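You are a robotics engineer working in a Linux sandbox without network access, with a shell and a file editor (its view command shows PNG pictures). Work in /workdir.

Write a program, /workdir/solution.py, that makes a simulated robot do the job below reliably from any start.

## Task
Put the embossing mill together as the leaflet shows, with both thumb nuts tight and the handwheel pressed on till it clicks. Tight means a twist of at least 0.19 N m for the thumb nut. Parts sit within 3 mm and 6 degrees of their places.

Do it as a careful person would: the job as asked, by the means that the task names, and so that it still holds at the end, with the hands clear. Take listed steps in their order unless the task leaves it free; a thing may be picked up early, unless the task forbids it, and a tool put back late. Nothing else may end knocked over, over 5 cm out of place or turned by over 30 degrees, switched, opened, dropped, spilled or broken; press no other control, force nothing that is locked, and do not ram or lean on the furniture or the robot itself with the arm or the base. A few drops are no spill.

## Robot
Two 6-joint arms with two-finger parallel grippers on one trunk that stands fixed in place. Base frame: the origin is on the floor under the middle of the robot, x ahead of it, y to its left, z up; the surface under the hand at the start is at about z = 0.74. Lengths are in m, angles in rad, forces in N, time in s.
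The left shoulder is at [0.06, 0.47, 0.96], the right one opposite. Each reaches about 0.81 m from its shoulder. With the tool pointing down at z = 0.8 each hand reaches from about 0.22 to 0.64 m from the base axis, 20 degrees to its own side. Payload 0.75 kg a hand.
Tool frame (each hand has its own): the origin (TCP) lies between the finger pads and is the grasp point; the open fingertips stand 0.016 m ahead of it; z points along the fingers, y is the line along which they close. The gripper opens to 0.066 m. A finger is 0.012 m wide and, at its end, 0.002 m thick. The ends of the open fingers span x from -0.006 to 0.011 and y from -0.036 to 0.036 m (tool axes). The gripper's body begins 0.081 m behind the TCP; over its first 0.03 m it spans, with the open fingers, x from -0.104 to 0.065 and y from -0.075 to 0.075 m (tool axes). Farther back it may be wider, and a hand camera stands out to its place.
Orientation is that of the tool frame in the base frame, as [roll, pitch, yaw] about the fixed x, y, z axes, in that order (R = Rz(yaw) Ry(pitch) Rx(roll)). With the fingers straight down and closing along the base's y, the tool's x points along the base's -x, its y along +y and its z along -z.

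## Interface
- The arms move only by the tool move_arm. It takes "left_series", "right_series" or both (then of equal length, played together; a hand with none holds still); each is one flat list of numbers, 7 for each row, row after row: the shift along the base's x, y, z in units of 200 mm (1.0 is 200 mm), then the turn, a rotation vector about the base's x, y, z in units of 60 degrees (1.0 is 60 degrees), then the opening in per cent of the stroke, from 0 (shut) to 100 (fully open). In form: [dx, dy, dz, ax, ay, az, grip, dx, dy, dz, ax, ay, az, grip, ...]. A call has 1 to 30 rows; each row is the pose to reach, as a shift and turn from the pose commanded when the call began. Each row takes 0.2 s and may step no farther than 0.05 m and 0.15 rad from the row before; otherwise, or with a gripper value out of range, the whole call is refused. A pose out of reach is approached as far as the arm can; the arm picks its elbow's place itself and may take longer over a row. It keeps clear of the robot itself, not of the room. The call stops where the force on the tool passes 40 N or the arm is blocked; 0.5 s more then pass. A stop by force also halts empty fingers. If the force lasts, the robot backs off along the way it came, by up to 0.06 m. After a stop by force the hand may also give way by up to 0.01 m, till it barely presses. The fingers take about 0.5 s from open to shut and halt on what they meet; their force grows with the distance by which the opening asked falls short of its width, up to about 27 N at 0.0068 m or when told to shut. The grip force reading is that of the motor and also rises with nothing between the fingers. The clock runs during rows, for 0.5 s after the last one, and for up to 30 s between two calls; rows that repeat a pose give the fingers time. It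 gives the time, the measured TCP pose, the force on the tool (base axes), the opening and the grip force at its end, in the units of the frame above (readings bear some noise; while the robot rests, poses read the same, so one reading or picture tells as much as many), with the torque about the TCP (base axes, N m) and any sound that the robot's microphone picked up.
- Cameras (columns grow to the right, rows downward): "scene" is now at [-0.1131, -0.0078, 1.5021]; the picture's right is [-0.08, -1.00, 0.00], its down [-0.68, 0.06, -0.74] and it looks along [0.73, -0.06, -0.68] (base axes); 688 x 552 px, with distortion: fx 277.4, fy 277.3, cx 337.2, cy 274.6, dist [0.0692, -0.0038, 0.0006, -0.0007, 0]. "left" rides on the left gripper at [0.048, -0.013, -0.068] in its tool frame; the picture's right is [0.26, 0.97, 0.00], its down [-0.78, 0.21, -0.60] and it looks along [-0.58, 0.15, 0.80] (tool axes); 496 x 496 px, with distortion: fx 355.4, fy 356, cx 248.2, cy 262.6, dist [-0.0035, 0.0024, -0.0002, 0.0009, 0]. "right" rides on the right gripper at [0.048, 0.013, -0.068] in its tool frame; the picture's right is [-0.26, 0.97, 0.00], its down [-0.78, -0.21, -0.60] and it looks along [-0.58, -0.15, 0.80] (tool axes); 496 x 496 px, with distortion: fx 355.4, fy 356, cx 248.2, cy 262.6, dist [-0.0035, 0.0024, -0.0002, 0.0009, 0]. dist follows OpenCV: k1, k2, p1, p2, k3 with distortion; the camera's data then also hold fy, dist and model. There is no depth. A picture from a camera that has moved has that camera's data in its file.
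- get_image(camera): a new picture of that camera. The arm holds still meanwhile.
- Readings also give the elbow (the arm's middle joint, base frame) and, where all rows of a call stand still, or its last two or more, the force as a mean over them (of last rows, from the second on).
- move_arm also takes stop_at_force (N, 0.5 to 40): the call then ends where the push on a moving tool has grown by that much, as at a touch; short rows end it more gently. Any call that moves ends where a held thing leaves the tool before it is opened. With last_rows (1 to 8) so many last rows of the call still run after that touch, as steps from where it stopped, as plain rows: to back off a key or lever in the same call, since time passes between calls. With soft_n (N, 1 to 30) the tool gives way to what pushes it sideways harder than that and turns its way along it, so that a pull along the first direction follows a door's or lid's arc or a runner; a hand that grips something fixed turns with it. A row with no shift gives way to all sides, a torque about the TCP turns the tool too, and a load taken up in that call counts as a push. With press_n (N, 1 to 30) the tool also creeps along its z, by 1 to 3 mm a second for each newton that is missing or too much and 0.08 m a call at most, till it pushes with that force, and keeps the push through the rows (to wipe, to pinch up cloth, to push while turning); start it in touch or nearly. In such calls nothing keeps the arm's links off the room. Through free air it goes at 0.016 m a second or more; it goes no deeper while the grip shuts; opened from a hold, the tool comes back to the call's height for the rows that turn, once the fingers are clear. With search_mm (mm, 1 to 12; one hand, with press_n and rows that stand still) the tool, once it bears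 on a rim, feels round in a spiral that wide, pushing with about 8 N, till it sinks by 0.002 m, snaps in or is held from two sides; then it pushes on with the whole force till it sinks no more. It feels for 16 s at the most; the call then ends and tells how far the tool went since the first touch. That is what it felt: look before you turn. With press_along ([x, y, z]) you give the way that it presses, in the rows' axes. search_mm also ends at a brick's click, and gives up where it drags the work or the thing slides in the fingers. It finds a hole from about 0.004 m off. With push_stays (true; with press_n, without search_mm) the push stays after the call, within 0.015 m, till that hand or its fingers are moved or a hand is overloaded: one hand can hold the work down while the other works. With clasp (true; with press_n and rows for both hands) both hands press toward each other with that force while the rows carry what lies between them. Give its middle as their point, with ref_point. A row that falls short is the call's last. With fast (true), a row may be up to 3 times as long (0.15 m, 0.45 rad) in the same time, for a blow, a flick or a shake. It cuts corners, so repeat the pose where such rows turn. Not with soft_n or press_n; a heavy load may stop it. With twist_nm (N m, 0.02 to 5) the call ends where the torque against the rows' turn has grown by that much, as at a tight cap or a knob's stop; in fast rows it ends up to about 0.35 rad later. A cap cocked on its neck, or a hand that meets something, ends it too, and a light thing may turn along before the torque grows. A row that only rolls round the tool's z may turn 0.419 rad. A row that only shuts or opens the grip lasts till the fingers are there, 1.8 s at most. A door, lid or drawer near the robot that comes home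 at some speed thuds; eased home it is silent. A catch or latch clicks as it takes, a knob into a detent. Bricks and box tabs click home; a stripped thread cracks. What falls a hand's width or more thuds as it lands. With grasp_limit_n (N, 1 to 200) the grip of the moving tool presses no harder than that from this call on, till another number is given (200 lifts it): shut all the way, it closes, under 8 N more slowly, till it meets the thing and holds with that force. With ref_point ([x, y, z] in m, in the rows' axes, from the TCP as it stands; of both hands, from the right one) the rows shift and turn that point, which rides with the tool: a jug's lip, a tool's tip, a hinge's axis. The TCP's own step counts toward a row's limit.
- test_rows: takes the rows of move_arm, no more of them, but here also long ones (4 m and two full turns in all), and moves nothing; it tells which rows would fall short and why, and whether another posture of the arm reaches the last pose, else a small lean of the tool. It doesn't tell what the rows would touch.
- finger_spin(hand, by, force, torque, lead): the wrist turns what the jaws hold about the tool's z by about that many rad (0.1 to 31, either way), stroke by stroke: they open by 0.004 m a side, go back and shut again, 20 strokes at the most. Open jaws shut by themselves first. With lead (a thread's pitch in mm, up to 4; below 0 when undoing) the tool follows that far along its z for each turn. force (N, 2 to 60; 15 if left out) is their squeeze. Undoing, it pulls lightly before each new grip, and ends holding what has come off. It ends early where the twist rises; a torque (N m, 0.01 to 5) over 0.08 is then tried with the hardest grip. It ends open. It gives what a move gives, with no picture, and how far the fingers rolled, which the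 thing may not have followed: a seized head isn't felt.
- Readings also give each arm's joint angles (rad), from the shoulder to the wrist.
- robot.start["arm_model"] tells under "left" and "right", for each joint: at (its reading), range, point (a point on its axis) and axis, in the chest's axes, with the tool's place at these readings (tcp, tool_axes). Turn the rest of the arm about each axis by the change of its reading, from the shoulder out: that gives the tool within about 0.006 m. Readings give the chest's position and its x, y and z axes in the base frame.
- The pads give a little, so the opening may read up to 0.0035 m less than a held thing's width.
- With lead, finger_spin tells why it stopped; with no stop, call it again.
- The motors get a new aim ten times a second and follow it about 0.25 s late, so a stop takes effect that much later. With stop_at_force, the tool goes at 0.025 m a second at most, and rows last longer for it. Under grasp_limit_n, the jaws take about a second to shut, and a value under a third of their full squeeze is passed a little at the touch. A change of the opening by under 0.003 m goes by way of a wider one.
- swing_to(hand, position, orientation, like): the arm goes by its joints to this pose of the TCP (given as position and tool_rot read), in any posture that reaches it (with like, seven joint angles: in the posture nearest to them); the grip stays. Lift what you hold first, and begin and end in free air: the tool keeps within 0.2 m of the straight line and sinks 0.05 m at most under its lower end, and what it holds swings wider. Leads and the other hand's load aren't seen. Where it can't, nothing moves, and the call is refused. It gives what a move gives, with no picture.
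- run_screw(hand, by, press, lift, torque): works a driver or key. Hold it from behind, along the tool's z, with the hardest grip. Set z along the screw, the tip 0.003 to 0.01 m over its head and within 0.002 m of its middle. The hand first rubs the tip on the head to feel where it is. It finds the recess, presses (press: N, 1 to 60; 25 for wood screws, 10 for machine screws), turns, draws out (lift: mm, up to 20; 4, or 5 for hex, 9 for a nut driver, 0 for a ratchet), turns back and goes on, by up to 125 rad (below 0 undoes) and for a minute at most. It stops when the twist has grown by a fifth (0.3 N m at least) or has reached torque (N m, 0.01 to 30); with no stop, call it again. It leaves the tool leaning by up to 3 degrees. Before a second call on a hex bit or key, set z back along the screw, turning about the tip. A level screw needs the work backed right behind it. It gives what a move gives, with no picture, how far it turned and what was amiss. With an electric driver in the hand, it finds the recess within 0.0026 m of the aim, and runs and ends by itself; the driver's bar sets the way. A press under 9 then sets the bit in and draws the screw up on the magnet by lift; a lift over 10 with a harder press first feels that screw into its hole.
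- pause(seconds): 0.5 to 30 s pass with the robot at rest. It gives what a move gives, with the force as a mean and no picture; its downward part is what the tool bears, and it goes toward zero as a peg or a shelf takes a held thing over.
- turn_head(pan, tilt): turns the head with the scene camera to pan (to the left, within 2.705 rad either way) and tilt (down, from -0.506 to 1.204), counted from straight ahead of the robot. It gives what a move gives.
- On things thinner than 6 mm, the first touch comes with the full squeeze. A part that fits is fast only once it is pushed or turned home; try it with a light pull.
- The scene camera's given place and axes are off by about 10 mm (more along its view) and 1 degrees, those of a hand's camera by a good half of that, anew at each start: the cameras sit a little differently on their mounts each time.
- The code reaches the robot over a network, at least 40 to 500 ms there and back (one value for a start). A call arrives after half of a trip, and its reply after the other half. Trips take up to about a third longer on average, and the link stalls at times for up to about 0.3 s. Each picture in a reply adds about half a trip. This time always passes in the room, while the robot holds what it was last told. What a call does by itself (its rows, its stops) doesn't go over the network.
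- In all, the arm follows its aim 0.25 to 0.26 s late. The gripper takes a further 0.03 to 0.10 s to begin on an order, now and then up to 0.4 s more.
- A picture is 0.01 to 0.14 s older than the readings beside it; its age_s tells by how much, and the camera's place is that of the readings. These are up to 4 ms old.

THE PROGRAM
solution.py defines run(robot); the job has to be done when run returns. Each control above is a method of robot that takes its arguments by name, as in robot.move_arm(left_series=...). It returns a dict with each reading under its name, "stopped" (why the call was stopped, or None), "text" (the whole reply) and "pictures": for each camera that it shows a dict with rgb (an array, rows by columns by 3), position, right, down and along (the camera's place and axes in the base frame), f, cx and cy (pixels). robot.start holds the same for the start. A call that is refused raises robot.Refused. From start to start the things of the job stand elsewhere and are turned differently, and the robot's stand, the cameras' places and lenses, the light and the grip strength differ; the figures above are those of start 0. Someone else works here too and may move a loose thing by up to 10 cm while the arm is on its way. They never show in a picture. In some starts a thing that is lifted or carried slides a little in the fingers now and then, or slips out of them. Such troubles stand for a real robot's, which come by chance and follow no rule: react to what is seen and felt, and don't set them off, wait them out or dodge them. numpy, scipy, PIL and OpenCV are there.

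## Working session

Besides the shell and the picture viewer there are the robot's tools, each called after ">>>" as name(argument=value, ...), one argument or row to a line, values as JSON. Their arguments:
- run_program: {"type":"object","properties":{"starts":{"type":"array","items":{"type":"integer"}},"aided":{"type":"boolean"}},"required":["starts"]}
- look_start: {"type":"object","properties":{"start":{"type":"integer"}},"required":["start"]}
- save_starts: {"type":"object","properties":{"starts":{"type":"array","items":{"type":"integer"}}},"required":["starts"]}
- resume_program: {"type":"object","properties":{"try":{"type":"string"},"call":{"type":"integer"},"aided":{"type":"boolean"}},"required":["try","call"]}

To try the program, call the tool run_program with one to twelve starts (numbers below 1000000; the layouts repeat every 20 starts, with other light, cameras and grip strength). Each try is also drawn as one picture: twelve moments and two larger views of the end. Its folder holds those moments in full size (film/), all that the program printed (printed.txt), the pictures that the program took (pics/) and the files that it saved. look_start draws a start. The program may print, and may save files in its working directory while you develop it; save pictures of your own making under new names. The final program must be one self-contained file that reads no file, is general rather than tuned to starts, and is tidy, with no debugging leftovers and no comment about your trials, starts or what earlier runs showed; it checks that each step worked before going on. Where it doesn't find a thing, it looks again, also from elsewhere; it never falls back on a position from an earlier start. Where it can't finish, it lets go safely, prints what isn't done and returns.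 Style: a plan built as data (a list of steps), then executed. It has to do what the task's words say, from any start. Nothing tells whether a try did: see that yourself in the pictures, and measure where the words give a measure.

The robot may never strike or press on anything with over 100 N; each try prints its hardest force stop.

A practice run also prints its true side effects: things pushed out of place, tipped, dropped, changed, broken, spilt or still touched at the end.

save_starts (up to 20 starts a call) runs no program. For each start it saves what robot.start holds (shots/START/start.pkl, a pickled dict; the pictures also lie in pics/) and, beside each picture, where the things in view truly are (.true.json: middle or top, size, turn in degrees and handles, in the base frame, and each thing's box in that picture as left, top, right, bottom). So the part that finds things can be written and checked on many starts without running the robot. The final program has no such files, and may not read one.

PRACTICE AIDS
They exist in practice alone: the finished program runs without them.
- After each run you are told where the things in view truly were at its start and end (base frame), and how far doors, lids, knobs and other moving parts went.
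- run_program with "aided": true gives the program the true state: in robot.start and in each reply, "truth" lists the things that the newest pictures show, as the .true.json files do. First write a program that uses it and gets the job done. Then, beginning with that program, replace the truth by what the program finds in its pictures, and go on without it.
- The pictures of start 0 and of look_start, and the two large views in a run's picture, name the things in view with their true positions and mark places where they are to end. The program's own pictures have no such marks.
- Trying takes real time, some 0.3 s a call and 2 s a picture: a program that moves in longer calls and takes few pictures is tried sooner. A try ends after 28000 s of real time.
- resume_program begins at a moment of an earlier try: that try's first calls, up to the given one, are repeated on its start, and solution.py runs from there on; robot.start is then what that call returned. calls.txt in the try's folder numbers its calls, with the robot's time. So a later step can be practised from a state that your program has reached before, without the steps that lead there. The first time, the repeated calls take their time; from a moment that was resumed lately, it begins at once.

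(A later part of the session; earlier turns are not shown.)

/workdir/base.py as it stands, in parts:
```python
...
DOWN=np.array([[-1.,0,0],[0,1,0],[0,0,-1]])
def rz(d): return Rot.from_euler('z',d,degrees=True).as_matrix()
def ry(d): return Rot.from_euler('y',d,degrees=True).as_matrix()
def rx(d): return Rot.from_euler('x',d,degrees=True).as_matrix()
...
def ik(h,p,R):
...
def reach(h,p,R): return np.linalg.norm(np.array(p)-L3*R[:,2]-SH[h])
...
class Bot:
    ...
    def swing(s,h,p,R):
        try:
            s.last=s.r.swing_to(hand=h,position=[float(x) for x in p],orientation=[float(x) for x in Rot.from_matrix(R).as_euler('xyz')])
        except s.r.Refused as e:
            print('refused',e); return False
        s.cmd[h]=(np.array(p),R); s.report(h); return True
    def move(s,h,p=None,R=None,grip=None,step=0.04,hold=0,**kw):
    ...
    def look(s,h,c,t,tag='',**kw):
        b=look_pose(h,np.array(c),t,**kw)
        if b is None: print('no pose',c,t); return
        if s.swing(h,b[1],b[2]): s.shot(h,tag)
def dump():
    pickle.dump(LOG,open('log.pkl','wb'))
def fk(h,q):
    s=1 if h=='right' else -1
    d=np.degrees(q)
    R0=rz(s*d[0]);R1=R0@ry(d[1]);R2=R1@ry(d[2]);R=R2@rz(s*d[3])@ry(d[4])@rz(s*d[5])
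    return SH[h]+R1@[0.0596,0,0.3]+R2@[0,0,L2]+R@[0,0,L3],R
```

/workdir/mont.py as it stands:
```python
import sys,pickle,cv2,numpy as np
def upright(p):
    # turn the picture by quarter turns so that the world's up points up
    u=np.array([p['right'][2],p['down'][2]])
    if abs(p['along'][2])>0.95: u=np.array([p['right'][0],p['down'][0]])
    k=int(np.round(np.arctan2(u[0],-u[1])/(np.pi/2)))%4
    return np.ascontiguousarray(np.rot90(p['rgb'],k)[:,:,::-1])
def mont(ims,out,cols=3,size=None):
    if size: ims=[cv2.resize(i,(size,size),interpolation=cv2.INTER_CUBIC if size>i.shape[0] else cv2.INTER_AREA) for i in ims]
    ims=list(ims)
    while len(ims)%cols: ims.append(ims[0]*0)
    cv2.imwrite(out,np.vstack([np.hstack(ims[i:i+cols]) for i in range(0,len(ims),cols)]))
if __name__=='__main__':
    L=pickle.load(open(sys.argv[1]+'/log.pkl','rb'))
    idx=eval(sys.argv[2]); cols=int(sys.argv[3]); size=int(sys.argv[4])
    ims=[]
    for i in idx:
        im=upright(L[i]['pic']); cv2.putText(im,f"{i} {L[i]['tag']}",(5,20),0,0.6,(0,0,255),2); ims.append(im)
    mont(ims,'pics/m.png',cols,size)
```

>>> run_program(
  starts=[0],
  aided=true,
)

```text
start 0: the program ran to its end; ended at 90 s after 111 calls; force stops 0; side effects: none; picture: runs/006_start0/film.png
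truly, at the start (base frame, m): mill frame middle [0.528, -0.072, 0.797], turned -82.0 degrees; rubber roller middle [0.676, 0.172, 0.764], turned -180.0 degrees; brass roller middle [0.606, 0.161, 0.764], turned -180.0 degrees; bronze bearing middle [0.495, -0.225, 0.762], turned -90.0 degrees; pressure block middle [0.495, -0.34, 0.76], turned -90.0 degrees; clamp bar middle [0.58, -0.23, 0.758], turned -90.0 degrees; feed table middle [0.509, 0.226, 0.758], turned -90.0 degrees; bronze bearing middle [0.495, -0.282, 0.762], turned -90.0 degrees; pressure block middle [0.495, -0.397, 0.76], turned -90.0 degrees; clamp bar middle [0.58, -0.285, 0.758], turned -90.0 degrees; feed table middle [0.509, 0.116, 0.758], turned -90.0 degrees; thumb nut middle [0.665, -0.232, 0.755], turned 90.0 degrees; thumb nut middle [0.665, -0.294, 0.755], turned 90.0 degrees; handwheel middle [0.619, -0.381, 0.774], turned 0.0 degrees; bearing board middle [0.58, -0.31, 0.749], turned -90.0 degrees; roller board middle [0.584, 0.171, 0.747], turned -90.0 degrees
truly, at the end (base frame, m): mill frame middle [0.432, -0.058, 0.797], turned -119.0 degrees; rubber roller middle [0.676, 0.172, 0.764], turned -180.0 degrees; brass roller middle [0.606, 0.161, 0.764], turned -180.0 degrees; bronze bearing middle [0.495, -0.225, 0.762], turned -90.0 degrees; pressure block middle [0.495, -0.34, 0.76], turned -90.0 degrees; clamp bar middle [0.58, -0.23, 0.758], turned -90.0 degrees; feed table middle [0.509, 0.226, 0.758], turned -90.0 degrees; bronze bearing middle [0.495, -0.282, 0.762], turned -90.0 degrees; pressure block middle [0.495, -0.397, 0.76], turned -90.0 degrees; clamp bar middle [0.58, -0.285, 0.758], turned -90.0 degrees; feed table middle [0.509, 0.116, 0.758], turned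 -90.0 degrees; thumb nut middle [0.665, -0.232, 0.755], turned 90.0 degrees; thumb nut middle [0.665, -0.294, 0.755], turned 90.0 degrees; handwheel middle [0.619, -0.381, 0.774], turned 0.0 degrees; roller board middle [0.584, 0.171, 0.747], turned -90.0 degrees; bearing board middle [0.58, -0.31, 0.749], turned -90.0 degrees
-0.1   0.92] err mm [-1.2  0.8 -5.7] deg [-0.6 -0.   0. ] F [3.3, 3.0, 1.3] w 0.0653  []
right cmd [ 0.518 -0.128  0.878] err mm [-1.  -6.4 -2. ] deg [-0.5 -0.1 -0.4] F [-8.0, -6.2, 0.0] w 0.0653  []
right cmd [ 0.5164 -0.1245  0.8732] err mm [-1.1 -4.9 -0.8] deg [-0.5 -0.1  0.1] F [-8.8, -7.1, -0.4] w 0.0653  []
right cmd [ 0.5162 -0.125   0.8713] err mm [ 0.2 -3.4  0.9] deg [-0.3 -0.3  0.1] F [-0.4, 0.0, 1.5] w 0.0653  []
right cmd [ 0.5162 -0.125   0.8263] err mm [ 1.  -2.4  3.8] deg [-0.  -0.6  0.1] F [1.2, 1.1, 2.4] w 0.0653  []
right cmd [ 0.5144 -0.127   0.8222] err mm [ 0.3 -2.2  0.5] deg [-0.2 -0.3  0.2] F [2.7, 1.1, 1.4] w 0.0653  []
right cmd [ 0.5146 -0.1277  0.824 ] err mm [-0.6 -2.  -2.8] deg [-0.4 -0.2  0.2] F [3.3, 2.9, 0.6] w 0.0653  []
right cmd [ 0.5146 -0.1277  0.824 ] err mm [-2.   0.2 -4.4] deg [-0.2 -0.3  0.3] F [7.0, 5.8, 3.0] w 0.0139  []
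right cmd [ 0.5146 -0.1277  0.839 ] err mm [ -6.3  -1.9 -19. ] deg [-0.7  0.9 -0.6] F [-0.6, 0.7, -7.6] w 0.0145  []
[{'name': 'mill frame', 'centre': [0.525, -0.075, 0.797], 'size': [0.15, 0.172, 0.114], 'yaw': -83.0, 'tilt': 0, 'foot_top_z': [0.74, 0.855]}]
right cmd [ 0.5146 -0.1277  0.854 ] err mm [ -8.4  -1.2 -26.3] deg [-1.2  1.7 -0.6] F [0.9, 1.2, -11.4] w 0.0138  []
[{'name': 'mill frame', 'centre': [0.522, -0.076, 0.802], 'size': [0.15, 0.172, 0.114], 'yaw': -83.0, 'tilt': 4, 'foot_top_z': [0.74, 0.863]}]
right cmd [ 0.5146 -0.1277  0.869 ] err mm [-10.7  -4.1 -35.2] deg [-2.2  2.5 -0.4] F [1.2, 1.5, -14.1] w 0.0138  []
[{'name': 'mill frame', 'centre': [0.519, -0.079, 0.805], 'size': [0.15, 0.172, 0.114], 'yaw': -82.0, 'tilt': 6, 'foot_top_z': [0.739, 0.871]}]
right cmd [ 0.5146 -0.1277  0.884 ] err mm [-10.   -4.2 -36.8] deg [-2.4  2.9  0.3] F [-0.3, 0.8, -15.4] w 0.0147  []
[{'name': 'mill frame', 'centre': [0.519, -0.081, 0.813], 'size': [0.15, 0.172, 0.114], 'yaw': -81.0, 'tilt': 11, 'foot_top_z': [0.739, 0.888]}]
right cmd [ 0.5146 -0.1277  0.829 ] err mm [ -0.6 -10.2  -7.8] deg [-1.   0.8  0.5] F [1.0, -2.1, -0.5] w 0.0146  []
right cmd [ 0.4346 -0.0877  0.829 ] err mm [ 24.  -29.3  -8. ] deg [-1.1 -0.5 -6. ] F [12.8, 0.4, -1.4] w 0.0162  []
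right cmd [ 0.3546 -0.0677  0.829 ] err mm [ 23.3 -21.6  -5.9] deg [-1.1 -0.6 -5.5] F [8.2, -1.1, 0.5] w 0.0218  []
right cmd [ 0.3546 -0.0677  0.829 ] err mm [-0.7 -3.  -5.7] deg [-0.7 -0.3  0.1] F [2.6, 4.8, -1.7] w 0.0655  []
right cmd [ 0.3546 -0.0677  0.929 ] err mm [ -0.7  -3.5 -13.9] deg [-1.6  0.3  0. ] F [-0.3, 0.7, -2.8] w 0.0655  []
```

```bash
cd /workdir; cat > t.py <<'E'
from base import *
L=pickle.load(open('runs/006_start0/log.pkl','rb'))
ref=None
for i,d in enumerate(L):
    if d['tag'][:1] not in 'sphy' or d['cam']!='right': continue
    p=d['pic']; g=cv2.cvtColor(p['rgb'],cv2.COLOR_RGB2GRAY)
    Rc=np.array([p['right'],p['down'],p['along']]).T
    if ref is None:
        ref=g; m=np.zeros_like(g); m[30:230,120:380]=255; pts=cv2.goodFeaturesToTrack(g,40,0.02,8,mask=m); P0=np.array(d['right_position']);q0=np.array(d['right_joint angles'])
        X=p['position']+Rc@np.array([0,-0.3,1])*0.19; u0=np.array([0,-0.3])*355
    n,st,e=cv2.calcOpticalFlowPyrLK(ref,g,pts,None)
    c=Rc.T@(X-p['position'])
    print(d['tag'],np.round((np.array(d['right_position'])-P0)*1e3,1),np.round((np.array(d['right_joint angles'])-q0)*1e3)[[0,1,3,4,5,6]],'px true',np.round(np.median((n-pts)[:,0],0),1),'pred',np.round(c[:2]/c[2]*355-u0,1),p['age_s'])
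E
python3 t.py; python3 mont.py runs/006_start0 "[0,2,4,6,8,10]" 3 496
```

```text
same [0. 0. 0.] [0. 0. 0. 0. 0. 0.] px true [0. 0.] pred [ 0. -0.] 0.04
same [0.1 0.1 0.1] [0. 2. 0. 0. 0. 0.] px true [-0.3 -0.3] pred [-0.3 -0.3] 0.041
same [0.2 0.2 0.2] [ 0.  2. -2.  0.  0.  0.] px true [-0.5 -0.5] pred [-0.5 -0.5] 0.018
same [0.3 0.3 0.2] [ 0.  2. -2.  0.  0.  0.] px true [-0.6 -0.8] pred [-0.7 -0.7] 0.029
pause [0.4 0.4 0.2] [ 0.  2. -4.  0.  0.  0.] px true [-0.9 -0.8] pred [-0.9 -0.9] 0.042
pause [0.4 0.4 0.2] [ 0.  2. -4.  0.  2.  0.] px true [-1. -1.] pred [-1.2 -1.1] 0.031
pause [0.5 0.5 0.2] [ 0.  3. -4. -2.  2.  2.] px true [-1.1 -1.2] pred [-1.4 -1.1] 0.044
hold [0.5 0.5 0.3] [ 0.  3. -5. -2.  2.  2.] px true [-1.3 -1.1] pred [-1.4 -1.3] 0.03
hold [0.5 0.5 0.2] [ 0.  3. -5. -2.  2.  2.] px true [-1.3 -1.3] pred [-1.4 -1.4] 0.016
hold [0.6 0.6 0.1] [ 0.  3. -5. -2.  2.  2.] px true [-1.4 -1.2] pred [-1.4 -1.5] 0.046
y1 [0.4 0.4 0.4] [ 0.  5. -9. -2.  5.  2.] px true [-0.6 -1.1] pred [-0.9 -1.3] 0.046
y2 [ 1.4  1.4 -0.7] [  0.  12. -18.  -2.   7.   2.] px true [-2.4 -1.7] pred [-2.5 -1.7] 0.027
y3 [ 2.4  2.4 -0.4] [  0.  17. -30.  -2.  12.   2.] px true [-4.6 -3. ] pred [-5.4 -3.3] 0.028
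y4 [ 2.9  2.9 -0.2] [  0.  21. -37.  -2.  16.   4.] px true [-5.6 -3.8] pred [-7.  -4.4] 0.029
y5 [2.9 3.  0. ] [  1.  23. -38.  -2.  17.   4.] px true [-6.  -3.8] pred [-7.5 -4.5] 0.016
y6 [2.5 3.9 0.1] [  3.  23. -40.  -2.  19.   5.] px true [-6.5 -2.8] pred [-8.1 -3.1] 0.017
y7 [3.  4.4 0.4] [  3.  26. -47.  -2.  22.   5.] px true [-7.4 -3.9] pred [-9.5 -4.4] 0.018
y8 [ 2.4  6.1 -0.2] [  5.  31. -54.  -2.  24.   7.] px true [-10.1  -1.6] pred [-12.6  -2. ] 0.019
y7 [2.4 6.2 0. ] [  5.  31. -54.  -2.  26.   7.] px true [-10.2  -1.7] pred [-12.6  -2.2] 0.043
y6 [2.5 6.3 0. ] [  5.  31. -56.  -2.  26.   7.] px true [-10.2  -2. ] pred [-12.9  -2.3] 0.044
y5 [2.5 6.3 0. ] [  5.  31. -56.  -2.  26.   7.] px true [-10.1  -2. ] pred [-12.9  -2.4] 0.021
y4 [ 2.3  6.2 -1.2] [  5.  31. -52.  -2.  22.   7.] px true [-10.1  -1. ] pred [-12.5  -1.6] 0.022
y3 [ 1.9  5.  -4.3] [  5.  31. -42.  -2.  17.   7.] px true [-7.6  1.8] pred [-8.5  1.8] 0.046
y2 [ 2.1  4.6 -4.3] [  3.  31. -42.  -2.  17.   7.] px true [-7.1  1.4] pred [-8.1  1.4] 0.047
y1 [ 2.5  4.  -4.4] [  3.  31. -42.  -2.  17.   5.] px true [-6.4  1. ] pred [-7.6  0.5] 0.044
y0 [ 2.4  3.9 -4.4] [  3.  31. -42.  -2.  17.   5.] px true [-6.   0.8] pred [-7.5  0.5] 0.021
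```

View /workdir/pics/m.png

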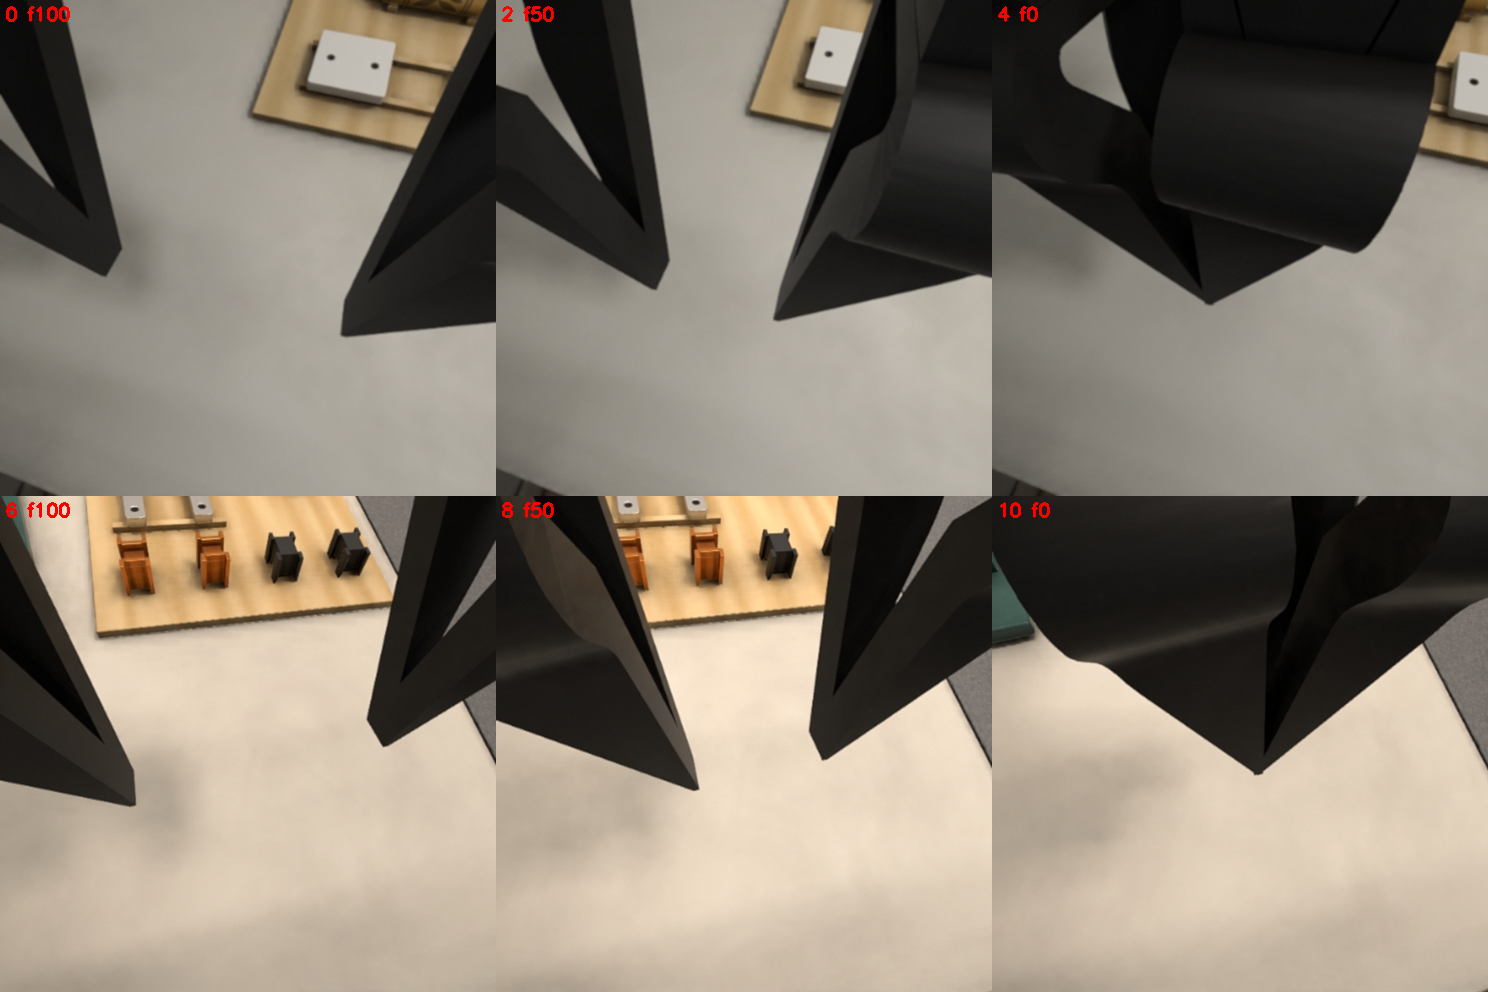

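```bash
cd /workdir; cat > ex1.py <<'E'
def run(robot):
    b=Bot(robot)
    b.move('left',[0.36,0.30,1.0],DOWN); b.move('right',[0.36,-0.30,1.0],DOWN)
    rng=np.random.default_rng(1)
    D=[]
    rep=b.report; b.report=lambda h:None
    for h in('right','left'):
        s=1 if h=='right' else -1
        for n in range(9):
            while True:
                p=np.array([rng.uniform(0.3,0.66),-s*rng.uniform(0.0,0.4),rng.uniform(0.92,0.96)])
                R=ry(rng.uniform(-35,10))@rx(s*rng.uniform(-10,25))@rz(s*rng.choice([0,90,-60,150]))@DOWN
                q=ik(h,p,R)
                if q is not None and 0.42<reach(h,p,R)<0.585 and abs(q[5])<2.8: break
            if not b.swing(h,p,R): continue
            for k in range(6):
                sg=rng.choice([-1,1],6) if k%2==0 else -sg
                q0=ik(h,*b.cmd[h]); q1=q+sg*np.array([.015,.035,.03,.025,.025,.025])
                m0=np.array(b.last[h+'_joint angles'])
                b.move(h,*fk(h,q1),hold=1)
                D.append(dict(h=h,q0=q0,q1=q1,m0=m0,**{k:v for k,v in b.last.items() if k.startswith(h+'_') or k=='t'}))
        b.swing(h,[0.36,-s*0.30,1.0],DOWN)
    b.report=rep
    pickle.dump(D,open('fric.pkl','wb'))
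    T=np.array([0.36,-0.03,0.93])
    for yaw in (0,90,180-20,-90,45):
        b.swing('right',T,rz(yaw)@DOWN)
        b.look('left',T+[-0.06,0.25,0.03],T+[0,0,0.03],'finger%d'%yaw,lift=12,zmin=0.86)
    dump()
E
cat base.py ex1.py > solution.py
```

```text
(no output)
```

>>> run_program(
  starts=[0,1,2],
)

```text
start 0: the program ran to its end; ended at 192 s after 145 calls; force stops 0; side effects: none; picture: runs/007_start0/film.png
truly, at the start (base frame, m): mill frame middle [0.528, -0.072, 0.797], turned -82.0 degrees; rubber roller middle [0.676, 0.172, 0.764], turned -180.0 degrees; brass roller middle [0.606, 0.161, 0.764], turned -180.0 degrees; bronze bearing middle [0.495, -0.225, 0.762], turned -90.0 degrees; pressure block middle [0.495, -0.34, 0.76], turned -90.0 degrees; clamp bar middle [0.58, -0.23, 0.758], turned -90.0 degrees; feed table middle [0.509, 0.226, 0.758], turned -90.0 degrees; bronze bearing middle [0.495, -0.282, 0.762], turned -90.0 degrees; pressure block middle [0.495, -0.397, 0.76], turned -90.0 degrees; clamp bar middle [0.58, -0.285, 0.758], turned -90.0 degrees; feed table middle [0.509, 0.116, 0.758], turned -90.0 degrees; thumb nut middle [0.665, -0.232, 0.755], turned 90.0 degrees; thumb nut middle [0.665, -0.294, 0.755], turned 90.0 degrees; handwheel middle [0.619, -0.381, 0.774], turned 0.0 degrees; bearing board middle [0.58, -0.31, 0.749], turned -90.0 degrees; roller board middle [0.584, 0.171, 0.747], turned -90.0 degrees
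truly, at the end (base frame, m): mill frame middle [0.528, -0.072, 0.797], turned -82.0 degrees; rubber roller middle [0.676, 0.172, 0.764], turned -180.0 degrees; brass roller middle [0.606, 0.161, 0.764], turned -180.0 degrees; bronze bearing middle [0.495, -0.225, 0.762], turned -90.0 degrees; pressure block middle [0.495, -0.34, 0.76], turned -90.0 degrees; clamp bar middle [0.58, -0.23, 0.758], turned -90.0 degrees; feed table middle [0.509, 0.226, 0.758], turned -90.0 degrees; bronze bearing middle [0.495, -0.282, 0.762], turned -90.0 degrees; pressure block middle [0.495, -0.397, 0.76], turned -90.0 degrees; clamp bar middle [0.58, -0.285, 0.758], turned -90.0 degrees; feed table middle [0.509, 0.116, 0.758], turned -90.0 degrees; thumb nut middle [0.665, -0.294, 0.755], turned 90.0 degrees; handwheel middle [0.619, -0.381, 0.774], turned 0.0 degrees; roller board middle [0.584, 0.171, 0.747], turned -90.0 degrees; bearing board middle [0.58, -0.31, 0.749], turned -90.0 degrees
left cmd [0.36 0.3  1.  ] err mm [ 3.1 -0.1  1.3] deg [-0.   0.6  0.1] F [4.3, -2.2, 1.0] w 0.066  []
right cmd [ 0.36 -0.3   1.  ] err mm [ 3.7 -0.5 -0.3] deg [-0.   0.2 -0. ] F [4.7, 3.0, 1.7] w 0.0663  []
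right cmd [ 0.36 -0.03  0.93] err mm [-3.1 -2.3 -8.4] deg [-1.   0.8  0.4] F [-4.1, -7.0, -1.4] w 0.0663  []
left cmd [0.3048 0.1362 0.9677] err mm [ 1.2  0.9 -3. ] deg [0.2 0.6 0.5] F [1.3, -1.2, 2.3] w 0.066  []
right cmd [ 0.36 -0.03  0.93] err mm [-2.1 -2.  -8.1] deg [-0.9  0.7 -0.1] F [-1.7, -1.8, -0.8] w 0.0663  []
left cmd [0.3048 0.1362 0.9677] err mm [-0.1  0.9 -3.7] deg [0.4 0.6 0.2] F [0.3, 0.1, 2.2] w 0.066  []
right cmd [ 0.36 -0.03  0.93] err mm [-1.8 -2.3 -8.3] deg [-1.   0.6 -0.3] F [-3.5, -7.0, -1.6] w 0.0663  []
left cmd [0.3048 0.1362 0.9677] err mm [-0.3  1.1 -4.1] deg [0.4 0.6 0.2] F [0.2, -0.7, 1.0] w 0.066  []
right cmd [ 0.36 -0.03  0.93] err mm [-2.  -1.3 -8.5] deg [-0.8  0.8  0.3] F [-1.5, -3.4, -0.1] w 0.0663  []
left cmd [0.3048 0.1362 0.9677] err mm [-0.5  1.1 -4.5] deg [0.5 0.7 0.2] F [0.0, -0.2, 1.5] w 0.066  []
right cmd [ 0.36 -0.03  0.93] err mm [-1.6 -1.5 -8.5] deg [-0.8  0.7 -0.2] F [-2.4, -3.0, -0.4] w 0.0663  []
left cmd [0.3048 0.1362 0.9677] err mm [-0.6  1.2 -4.8] deg [0.5 0.7 0.2] F [1.0, -0.2, 0.7] w 0.066  []

start 1: the program ran to its end; ended at 206 s after 145 calls; force stops 0; side effects: none; picture: runs/007_start1/film.png
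truly, at the start (base frame, m): mill frame middle [0.552, -0.041, 0.797], turned -93.0 degrees; rubber roller middle [0.672, 0.2, 0.764], turned 180.0 degrees; brass roller middle [0.602, 0.19, 0.764], turned 180.0 degrees; bronze bearing middle [0.495, -0.225, 0.762], turned -90.0 degrees; pressure block middle [0.495, -0.34, 0.76], turned -90.0 degrees; clamp bar middle [0.58, -0.23, 0.758], turned -90.0 degrees; feed table middle [0.505, 0.255, 0.758], turned -90.0 degrees; bronze bearing middle [0.495, -0.282, 0.762], turned -90.0 degrees; pressure block middle [0.495, -0.397, 0.76], turned -90.0 degrees; clamp bar middle [0.58, -0.285, 0.758], turned -90.0 degrees; feed table middle [0.505, 0.145, 0.758], turned -90.0 degrees; thumb nut middle [0.665, -0.232, 0.755], turned 90.0 degrees; thumb nut middle [0.665, -0.294, 0.755], turned 90.0 degrees; handwheel middle [0.619, -0.381, 0.774], turned 0.0 degrees; bearing board middle [0.58, -0.31, 0.749], turned -90.0 degrees; roller board middle [0.58, 0.2, 0.747], turned -90.0 degrees
truly, at the end (base frame, m): mill frame middle [0.552, -0.041, 0.797], turned -93.0 degrees; rubber roller middle [0.672, 0.2, 0.764], turned 180.0 degrees; brass roller middle [0.602, 0.19, 0.764], turned 180.0 degrees; bronze bearing middle [0.495, -0.225, 0.762], turned -90.0 degrees; pressure block middle [0.495, -0.34, 0.76], turned -90.0 degrees; clamp bar middle [0.58, -0.23, 0.758], turned -90.0 degrees; feed table middle [0.505, 0.255, 0.758], turned -90.0 degrees; bronze bearing middle [0.495, -0.282, 0.762], turned -90.0 degrees; pressure block middle [0.495, -0.397, 0.76], turned -90.0 degrees; clamp bar middle [0.58, -0.285, 0.758], turned -90.0 degrees; feed table middle [0.505, 0.145, 0.758], turned -90.0 degrees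; thumb nut middle [0.665, -0.232, 0.755], turned 90.0 degrees; handwheel middle [0.619, -0.381, 0.774], turned 0.0 degrees; roller board middle [0.58, 0.2, 0.747], turned -90.0 degrees; bearing board middle [0.58, -0.31, 0.749], turned -90.0 degrees
left cmd [0.36 0.3  1.  ] err mm [ 0.2 -0.1 -0.6] deg [-0.3  0.7 -0. ] F [4.3, -1.7, 0.4] w 0.066  []
right cmd [ 0.36 -0.3   1.  ] err mm [1.2 1.8 0.8] deg [-0.2  0.4  0.3] F [4.8, 2.0, 0.5] w 0.066  []
right cmd [ 0.36 -0.03  0.93] err mm [-1.8 -2.2 -8.1] deg [-0.9  0.5  0.3] F [-4.1, -6.2, -1.0] w 0.066  []
left cmd [0.3048 0.1362 0.9677] err mm [ 1.3  1.1 -2.1] deg [0.4 0.4 0.1] F [1.1, -0.7, 3.0] w 0.066  []
right cmd [ 0.36 -0.03  0.93] err mm [-1.1 -1.8 -7.8] deg [-1.   0.5 -0.5] F [0.3, 0.5, 1.2] w 0.066  []
left cmd [0.3048 0.1362 0.9677] err mm [ 0.9  1.3 -2.6] deg [0.4 0.3 0.1] F [0.3, -0.1, 2.0] w 0.066  []
right cmd [ 0.36 -0.03  0.93] err mm [-1.1 -2.  -8. ] deg [-1.1  0.6 -0.2] F [-4.7, -6.2, -2.3] w 0.066  []
left cmd [0.3048 0.1362 0.9677] err mm [ 0.6  1.4 -3.3] deg [0.5 0.3 0. ] F [0.0, 0.0, 1.9] w 0.066  []
right cmd [ 0.36 -0.03  0.93] err mm [-1.4 -1.7 -8.3] deg [-1.1  0.7  0.3] F [0.2, 0.8, 1.1] w 0.066  []
left cmd [0.3048 0.1362 0.9677] err mm [ 0.1  1.4 -3.8] deg [0.6 0.4 0. ] F [0.8, 0.1, 1.9] w 0.066  []
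right cmd [ 0.36 -0.03  0.93] err mm [-1.4 -1.9 -9.7] deg [-1.1  0.7 -0.1] F [-1.1, -2.3, -0.9] w 0.066  []
left cmd [0.3048 0.1362 0.9677] err mm [-0.1  1.5 -4.2] deg [0.6 0.4 0. ] F [0.1, 1.0, 0.5] w 0.066  []

start 2: the program ran to its end; ended at 170 s after 145 calls; force stops 0; side effects: none; picture: runs/007_start2/film.png
truly, at the start (base frame, m): mill frame middle [0.521, -0.054, 0.797], turned -86.0 degrees; rubber roller middle [0.672, 0.2, 0.764], turned 180.0 degrees; brass roller middle [0.602, 0.19, 0.764], turned 180.0 degrees; bronze bearing middle [0.495, -0.225, 0.762], turned -90.0 degrees; pressure block middle [0.495, -0.34, 0.76], turned -90.0 degrees; clamp bar middle [0.58, -0.23, 0.758], turned -90.0 degrees; feed table middle [0.505, 0.255, 0.758], turned -90.0 degrees; bronze bearing middle [0.495, -0.282, 0.762], turned -90.0 degrees; pressure block middle [0.495, -0.397, 0.76], turned -90.0 degrees; clamp bar middle [0.58, -0.285, 0.758], turned -90.0 degrees; feed table middle [0.505, 0.145, 0.758], turned -90.0 degrees; thumb nut middle [0.665, -0.232, 0.755], turned 90.0 degrees; thumb nut middle [0.665, -0.294, 0.755], turned 90.0 degrees; handwheel middle [0.619, -0.381, 0.774], turned 0.0 degrees; bearing board middle [0.58, -0.31, 0.749], turned -90.0 degrees
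truly, at the end (base frame, m): mill frame middle [0.521, -0.054, 0.797], turned -86.0 degrees; rubber roller middle [0.672, 0.2, 0.764], turned 180.0 degrees; brass roller middle [0.602, 0.19, 0.764], turned 180.0 degrees; bronze bearing middle [0.495, -0.225, 0.762], turned -90.0 degrees; pressure block middle [0.495, -0.34, 0.76], turned -90.0 degrees; clamp bar middle [0.58, -0.23, 0.758], turned -90.0 degrees; feed table middle [0.505, 0.255, 0.758], turned -90.0 degrees; bronze bearing middle [0.495, -0.282, 0.762], turned -90.0 degrees; pressure block middle [0.495, -0.397, 0.76], turned -90.0 degrees; clamp bar middle [0.58, -0.285, 0.758], turned -90.0 degrees; feed table middle [0.505, 0.145, 0.758], turned -90.0 degrees; thumb nut middle [0.665, -0.294, 0.755], turned 90.0 degrees; handwheel middle [0.619, -0.381, 0.774], turned 0.0 degrees; roller board middle [0.58, 0.2, 0.747], turned -90.0 degrees; bearing board middle [0.58, -0.31, 0.749], turned -90.0 degrees
left cmd [0.36 0.3  1.  ] err mm [ 1.4 -1.7  3. ] deg [-0.2  0.6  0.2] F [5.1, -2.3, 0.8] w 0.0658  []
right cmd [ 0.36 -0.3   1.  ] err mm [ 2.6  0.5 -3.1] deg [-0.4  0.7  0.3] F [3.7, 2.0, 0.9] w 0.0661  []
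right cmd [ 0.36 -0.03  0.93] err mm [-2.8 -2.2 -7.6] deg [-1.   0.6  0.4] F [-4.6, -6.4, -2.0] w 0.0661  []
left cmd [0.3048 0.1362 0.9677] err mm [ 1.4  0.8 -2.7] deg [0.4 0.6 0.2] F [0.5, -1.1, 2.6] w 0.0658  []
right cmd [ 0.36 -0.03  0.93] err mm [-1.7 -1.4 -7.5] deg [-1.   0.6 -0.2] F [0.2, 0.2, 1.2] w 0.0661  []
left cmd [0.3048 0.1362 0.9677] err mm [ 0.8  1.1 -3.3] deg [0.5 0.7 0.2] F [1.6, -0.5, 0.9] w 0.0658  []
right cmd [ 0.36 -0.03  0.93] err mm [-1.7 -1.5 -7.8] deg [-1.1  0.6 -0.3] F [-0.1, 0.2, 0.2] w 0.0661  []
left cmd [0.3048 0.1362 0.9677] err mm [ 0.6  1.3 -3.7] deg [0.6 0.7 0.2] F [0.8, -0.5, 1.3] w 0.0658  []
right cmd [ 0.36 -0.03  0.93] err mm [-2.1 -1.1 -8.4] deg [-1.   0.8  0.4] F [-0.8, -1.6, 0.8] w 0.0661  []
left cmd [0.3048 0.1362 0.9677] err mm [-0.1  1.6 -4.5] deg [0.7 0.8 0.1] F [-0.5, -0.9, 0.7] w 0.0658  []
right cmd [ 0.36 -0.03  0.93] err mm [ -2.   -1.9 -10.3] deg [-1.1  0.8 -0.2] F [-3.4, -4.7, -0.9] w 0.0661  []
left cmd [0.3048 0.1362 0.9677] err mm [-0.3  1.7 -4.7] deg [0.7 0.8 0.1] F [0.7, 0.2, 0.7] w 0.0658  []
```

```bash
cd /workdir; cat > t.py <<'E'
from base import *
def feats(q):
    a=q[1];b=q[1]+q[2]
    s=1
    # gravity levers
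    R2=ry(np.degrees(b)); R=R2@rz(np.degrees(q[3]))@ry(np.degrees(q[4])); z=R[:,2]
    return np.sin(a+A1),np.sin(b),z[0],np.cross(z,[0,0,-1])@(R2[:,2]),np.cross(z,[0,0,-1])@R[:,1]
for s in range(3):
  D=pickle.load(open(f'runs/007_start{s}/fric.pkl','rb'))
  for h in('right','left'):
    d=[x for x in D if x['h']==h]
    q1=np.array([x['q1'] for x in d]);m=np.array([x[h+'_joint angles'] for x in d])[:,[0,1,3,4,5,6]];m0=np.array([x['m0'] for x in d])[:,[0,1,3,4,5,6]]
    e=(m-q1)*1e3; dv=m-m0; F=np.array([feats(q) for q in m]); out=''
    for j in range(6):
        ok=(np.abs(dv[:,j])>0.012)&(np.abs(e[:,j])<100); sg=np.sign(dv[ok,j]); one=np.ones(ok.sum())
        if j==1: g=(0.55*F[ok,0]+0.35*F[ok,1]+0.1*F[ok,2])
        elif j==2: g=0.75*F[ok,1]+0.25*F[ok,2]
        elif j==3: g=F[ok,3]
        elif j==4: g=F[ok,4]
        else: g=None
        A=np.c_[one,-sg] if g is None else np.c_[one,-sg,g,-sg*np.abs(g)]
        c=np.linalg.lstsq(A,e[ok,j],rcond=None)[0]
        out+=f' | {np.round(c,1)} sd {np.std(e[ok,j]-A@c):.1f}'
    print(s,h,out)
D=pickle.load(open(f'runs/007_start0/fric.pkl','rb'))
for x in D[:54:2]:
    m=np.array(x['right_joint angles'])[[0,1,3,4,5,6]]; print(np.round(m,2),np.sign(m-x['m0'][[0,1,3,4,5,6]]).astype(int),np.round((m-x['q1'])*1e3).astype(int),np.round((fk('right',m)[0]-x['right_position'])*1e3,1))
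E
python3 t.py; python3 mont.py runs/007_start0 "[0,1,2,3]" 4 496
```

```text
0 right  | [0.3 0.2] sd 2.0 | [ 8.7 -3.1 14.9 24.8] sd 3.1 | [-20.   12.7  38.5  -7.8] sd 7.6 | [-1.1  2.9  8.1 -1. ] sd 3.5 | [-0.3  2.1 -1.5  2.6] sd 5.3 | [-1.   3.3] sd 3.8
0 left  | [-0.1  0.7] sd 2.3 | [ 0.3  4.7 27.7 12.6] sd 2.5 | [10.6  1.7 -3.1  6.8] sd 3.9 | [-2.1  1.7 14.   6.1] sd 3.3 | [-2.   2.4  8.2  3.1] sd 3.2 | [-1.2  2.2] sd 4.8
1 right  | [-0.1  1. ] sd 1.6 | [ 2.9  3.4 23.3 14.8] sd 2.1 | [ 1.5 12.9  9.1 -8.3] sd 4.2 | [-0.9  3.4  9.7 -5.4] sd 3.2 | [ 0.3  3.6  5.2 -1.9] sd 4.0 | [-1.4  0.7] sd 3.6
1 left  | [0.3 0.6] sd 1.7 | [ 5.   6.5 20.8 11.1] sd 2.7 | [-9.4  2.2 23.3  7.9] sd 4.6 | [-0.3  3.4  7.4  0.2] sd 3.0 | [-0.4  3.9  2.8  1. ] sd 3.9 | [0.2 2.1] sd 4.1
2 right  | [1.1 1.5] sd 2.5 | [12.9  4.8  8.3 13.3] sd 4.0 | [-15.1  -7.1  31.7  17.1] sd 5.3 | [-1.5  2.8 11.9  3.6] sd 3.6 | [-1.4  1.5  8.3  6.2] sd 4.4 | [0.1 2.2] sd 4.3
2 left  | [0.6 0.2] sd 2.7 | [-8.5  4.3 40.2 14.6] sd 3.2 | [ 56.7  16.1 -61.4 -10. ] sd 5.3 | [-2.1  2.5 19.1 -0.7] sd 4.0 | [-3.2  3.8 15.  -2.4] sd 5.3 | [-1.4  3. ] sd 4.4
[ 0.18  0.4   1.5   0.02  1.38 -2.41] [-1 -1  1 -1 -1  1] [ 3 29  0  2  0 -2] [0.6 0.1 0.4]
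[ 0.21  0.4   1.45  0.06  1.42 -2.42] [ 0 -1 -1  0  1  1] [ 1 31 15 -2 -3 -5] [ 0.4  0.3 -0.1]
[ 0.21  0.44  1.45  0.02  1.43 -2.46] [ 1  0 -1 -1  1  1] [ 1  6 12  0  1  3] [-0.3 -0.1  0. ]
[ 0.91  0.69  1.07 -0.42  1.15 -0.56] [-1  1 -1 -1 -1 -1] [ 1  4 23  8  2  1] [ 0.2 -0.3 -0.8]
[ 0.91  0.69  1.12 -0.37  1.15 -0.5 ] [-1  1  1  1 -1  1] [ 3  5 12  1  2  2] [0.  0.4 0.2]
[ 0.91  0.68  1.13 -0.42  1.18 -0.56] [-1  1  1 -1 -1  0] [ -2  -2  25   2 -16   1] [-0.  -0.1 -0. ]
[0.17 0.27 1.79 0.44 0.76 0.86] [ 1  1  1  1  1 -1] [-1  5  3  1 -6 -3] [ 0.1  0.2 -0.2]
[0.14 0.28 1.78 0.38 0.77 0.92] [-1  1  1  0  1  0] [ 3 11 -6 -5  0  3] [-0.3 -0.  -0.6]
[0.17 0.27 1.74 0.44 0.77 0.86] [-1  1 -1  1  1 -1] [ 1  5 14  2  0 -3] [0.4 0.3 0.5]
[ 0.87  0.62  1.06  0.21  1.19 -1.77] [-1 -1 -1  1  1  1] [ 4 36 16 -7 -1 -4] [-0.2  0.4  0.2]
[ 0.9   0.65  1.12  0.22  1.14 -1.82] [ 0  1  0  1 -1 -1] [ 2  3  8 -2 -1 -1] [ 0.2  0.1 -0.2]
[ 0.87  0.61  1.09  0.21  1.16 -1.77] [ 0 -1  1  1 -1  1] [  0  34 -16 -10  16   3] [-0.  -0.2  0.5]
[ 0.65  0.59  1.27 -0.01  0.78 -1.01] [-1  0  1 -1 -1 -1] [ 3  2 12 -3 -5  7] [-0.1  0.5 -0.1]
[ 0.64  0.59  1.22 -0.01  0.83 -0.98] [-1  1 -1 -1  1  0] [-1  4 21 -1 -6 -5] [ 0.4 -0.   0.9]
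[ 0.64  0.59  1.23  0.04  0.78 -0.98] [-1  1 -1  1 -1  1] [-2  2 28  1 -7 -6] [0.1 0.6 0.2]
[ 0.86  0.58  1.21 -0.08  0.99 -0.72] [ 1  1 -1 -1  1  1] [-3  6 22  0 -6 -1] [ 0.1 -0.1 -0.5]
[ 0.83  0.58  1.21 -0.04  0.95 -0.77] [ 0  1 -1  0 -1  0] [ 1  6 25 -7 -3  4] [-0.1  0.1 -0.6]
[ 0.86  0.58  1.25 -0.08  1.   -0.73] [ 1  1  1 -1  0  0] [ 0  6  7  1 -4 -4] [-0.2  0.1 -0.6]
[ 0.9   0.29  1.78 -0.22  0.6   0.94] [ 1  1 -1 -1 -1 -1] [ 0  4 19  0  2  3] [-0.1  0.  -0.1]
[ 0.87  0.24  1.83 -0.17  0.6   0.94] [ 0 -1  1  1 -1 -1] [-1 25  8  3  0 -1] [ 0.1 -0.  -0.2]
[ 0.9   0.24  1.82 -0.18  0.65  0.99] [ 1 -1  1  1  1  1] [-2 28 -1 -4  1  0] [0.3 0.1 0.2]
[ 0.78  0.4   1.57 -0.43  0.94 -0.55] [-1 -1  1 -1  1  1] [ 0 32 -4  4 -1 -8] [ 0.1 -0.1  0.3]
[ 0.78  0.44  1.57 -0.38  0.89 -0.55] [-1  1  1  1  0  1] [ -2   8  -4   3   4 -10] [ 0.4 -0.4 -0.4]
[ 0.82  0.44  1.57 -0.39  0.9  -0.55] [ 1  1  1  1 -1  1] [ 1  8 -6 -4  9 -4] [-0.1  0.2 -0.2]
[ 0.55  0.68  1.13 -0.19  1.26 -0.94] [-1  1  1 -1  1  1] [ 4  4 11  0 -8 -2] [-0.   0.7 -0.6]
[ 0.55  0.68  1.12 -0.14  1.26 -0.94] [-1  1  1  1  1  1] [ 0  7  5 -1 -8 -5] [ 0.3 -0.2  0.3]
[ 0.55  0.65  1.11 -0.19  1.22 -0.94] [-1 -1  1  0 -1  1] [ 0 42 -4  2  0 -3] [-0.  -0.   0.2]
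```

View /workdir/pics/m.png

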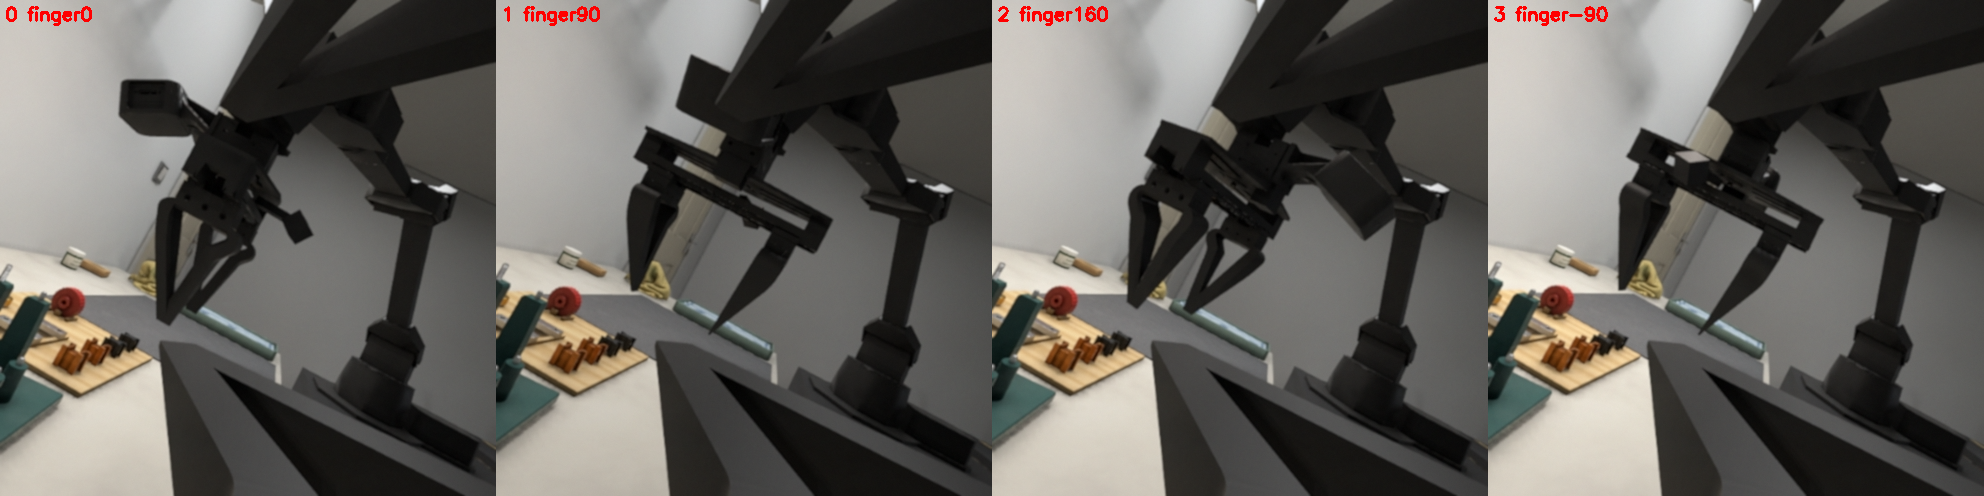

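```bash
cd /workdir; cat >> base.py <<'E'
def jmove(b,h,qs,**kw):
    p0,R0=b.cmd[h]; rows=[]
    for q in qs:
        p,R=fk(h,q)
        rows+=list((p-p0)/0.2)+list(Rot.from_matrix(R@R0.T).as_rotvec()/np.radians(60))+[b.grip[h]]
    b.last=b.r.move_arm(**{h+'_series':[float(x) for x in rows]},**kw); b.cmd[h]=(p,R)
def qread(b,h):
    q=np.array(b.last[h+'_joint angles'])[[0,1,3,4,5,6]]
    p=fk(h,q)[0]; J=np.array([(fk(h,q+e*1e-5)[0]-p)/1e-5 for e in np.eye(6)]).T
    return q+J.T@np.linalg.solve(J@J.T+np.eye(3)*0.01,np.array(b.last[h+'_position'])-p)
E
cat > ex1.py <<'E'
def run(robot):
    b=Bot(robot)
    b.move('left',[0.36,0.30,1.0],DOWN)
    h='right'; rng=np.random.default_rng(2)
    for P,R in (([0.32,-0.04,0.86],DOWN),([0.55,-0.3,0.86],ry(-10)@DOWN)):
        b.move(h,np.array(P)+[0,0,0.08],R); b.move(h,P,R)
        qc=q=ik(h,*b.cmd[h])
        for k in range(20):
            sg=rng.choice([-1,1],6) if k%2==0 else -sg
            q1=q+sg*np.array([.008,.024,.02,.012,.012,.012]); m0=qread(b,h)
            jmove(b,h,[qc+(q1-qc)*t for t in np.linspace(0.1,1,10)]); qc=q1
            m=qread(b,h)
            print(sg,np.round((m-m0)*1e3).astype(int),np.round((m-q1)*1e3,1),b.last[h+'_contact_force'])
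E
cat base.py ex1.py > solution.py
```

```text
(no output)
```

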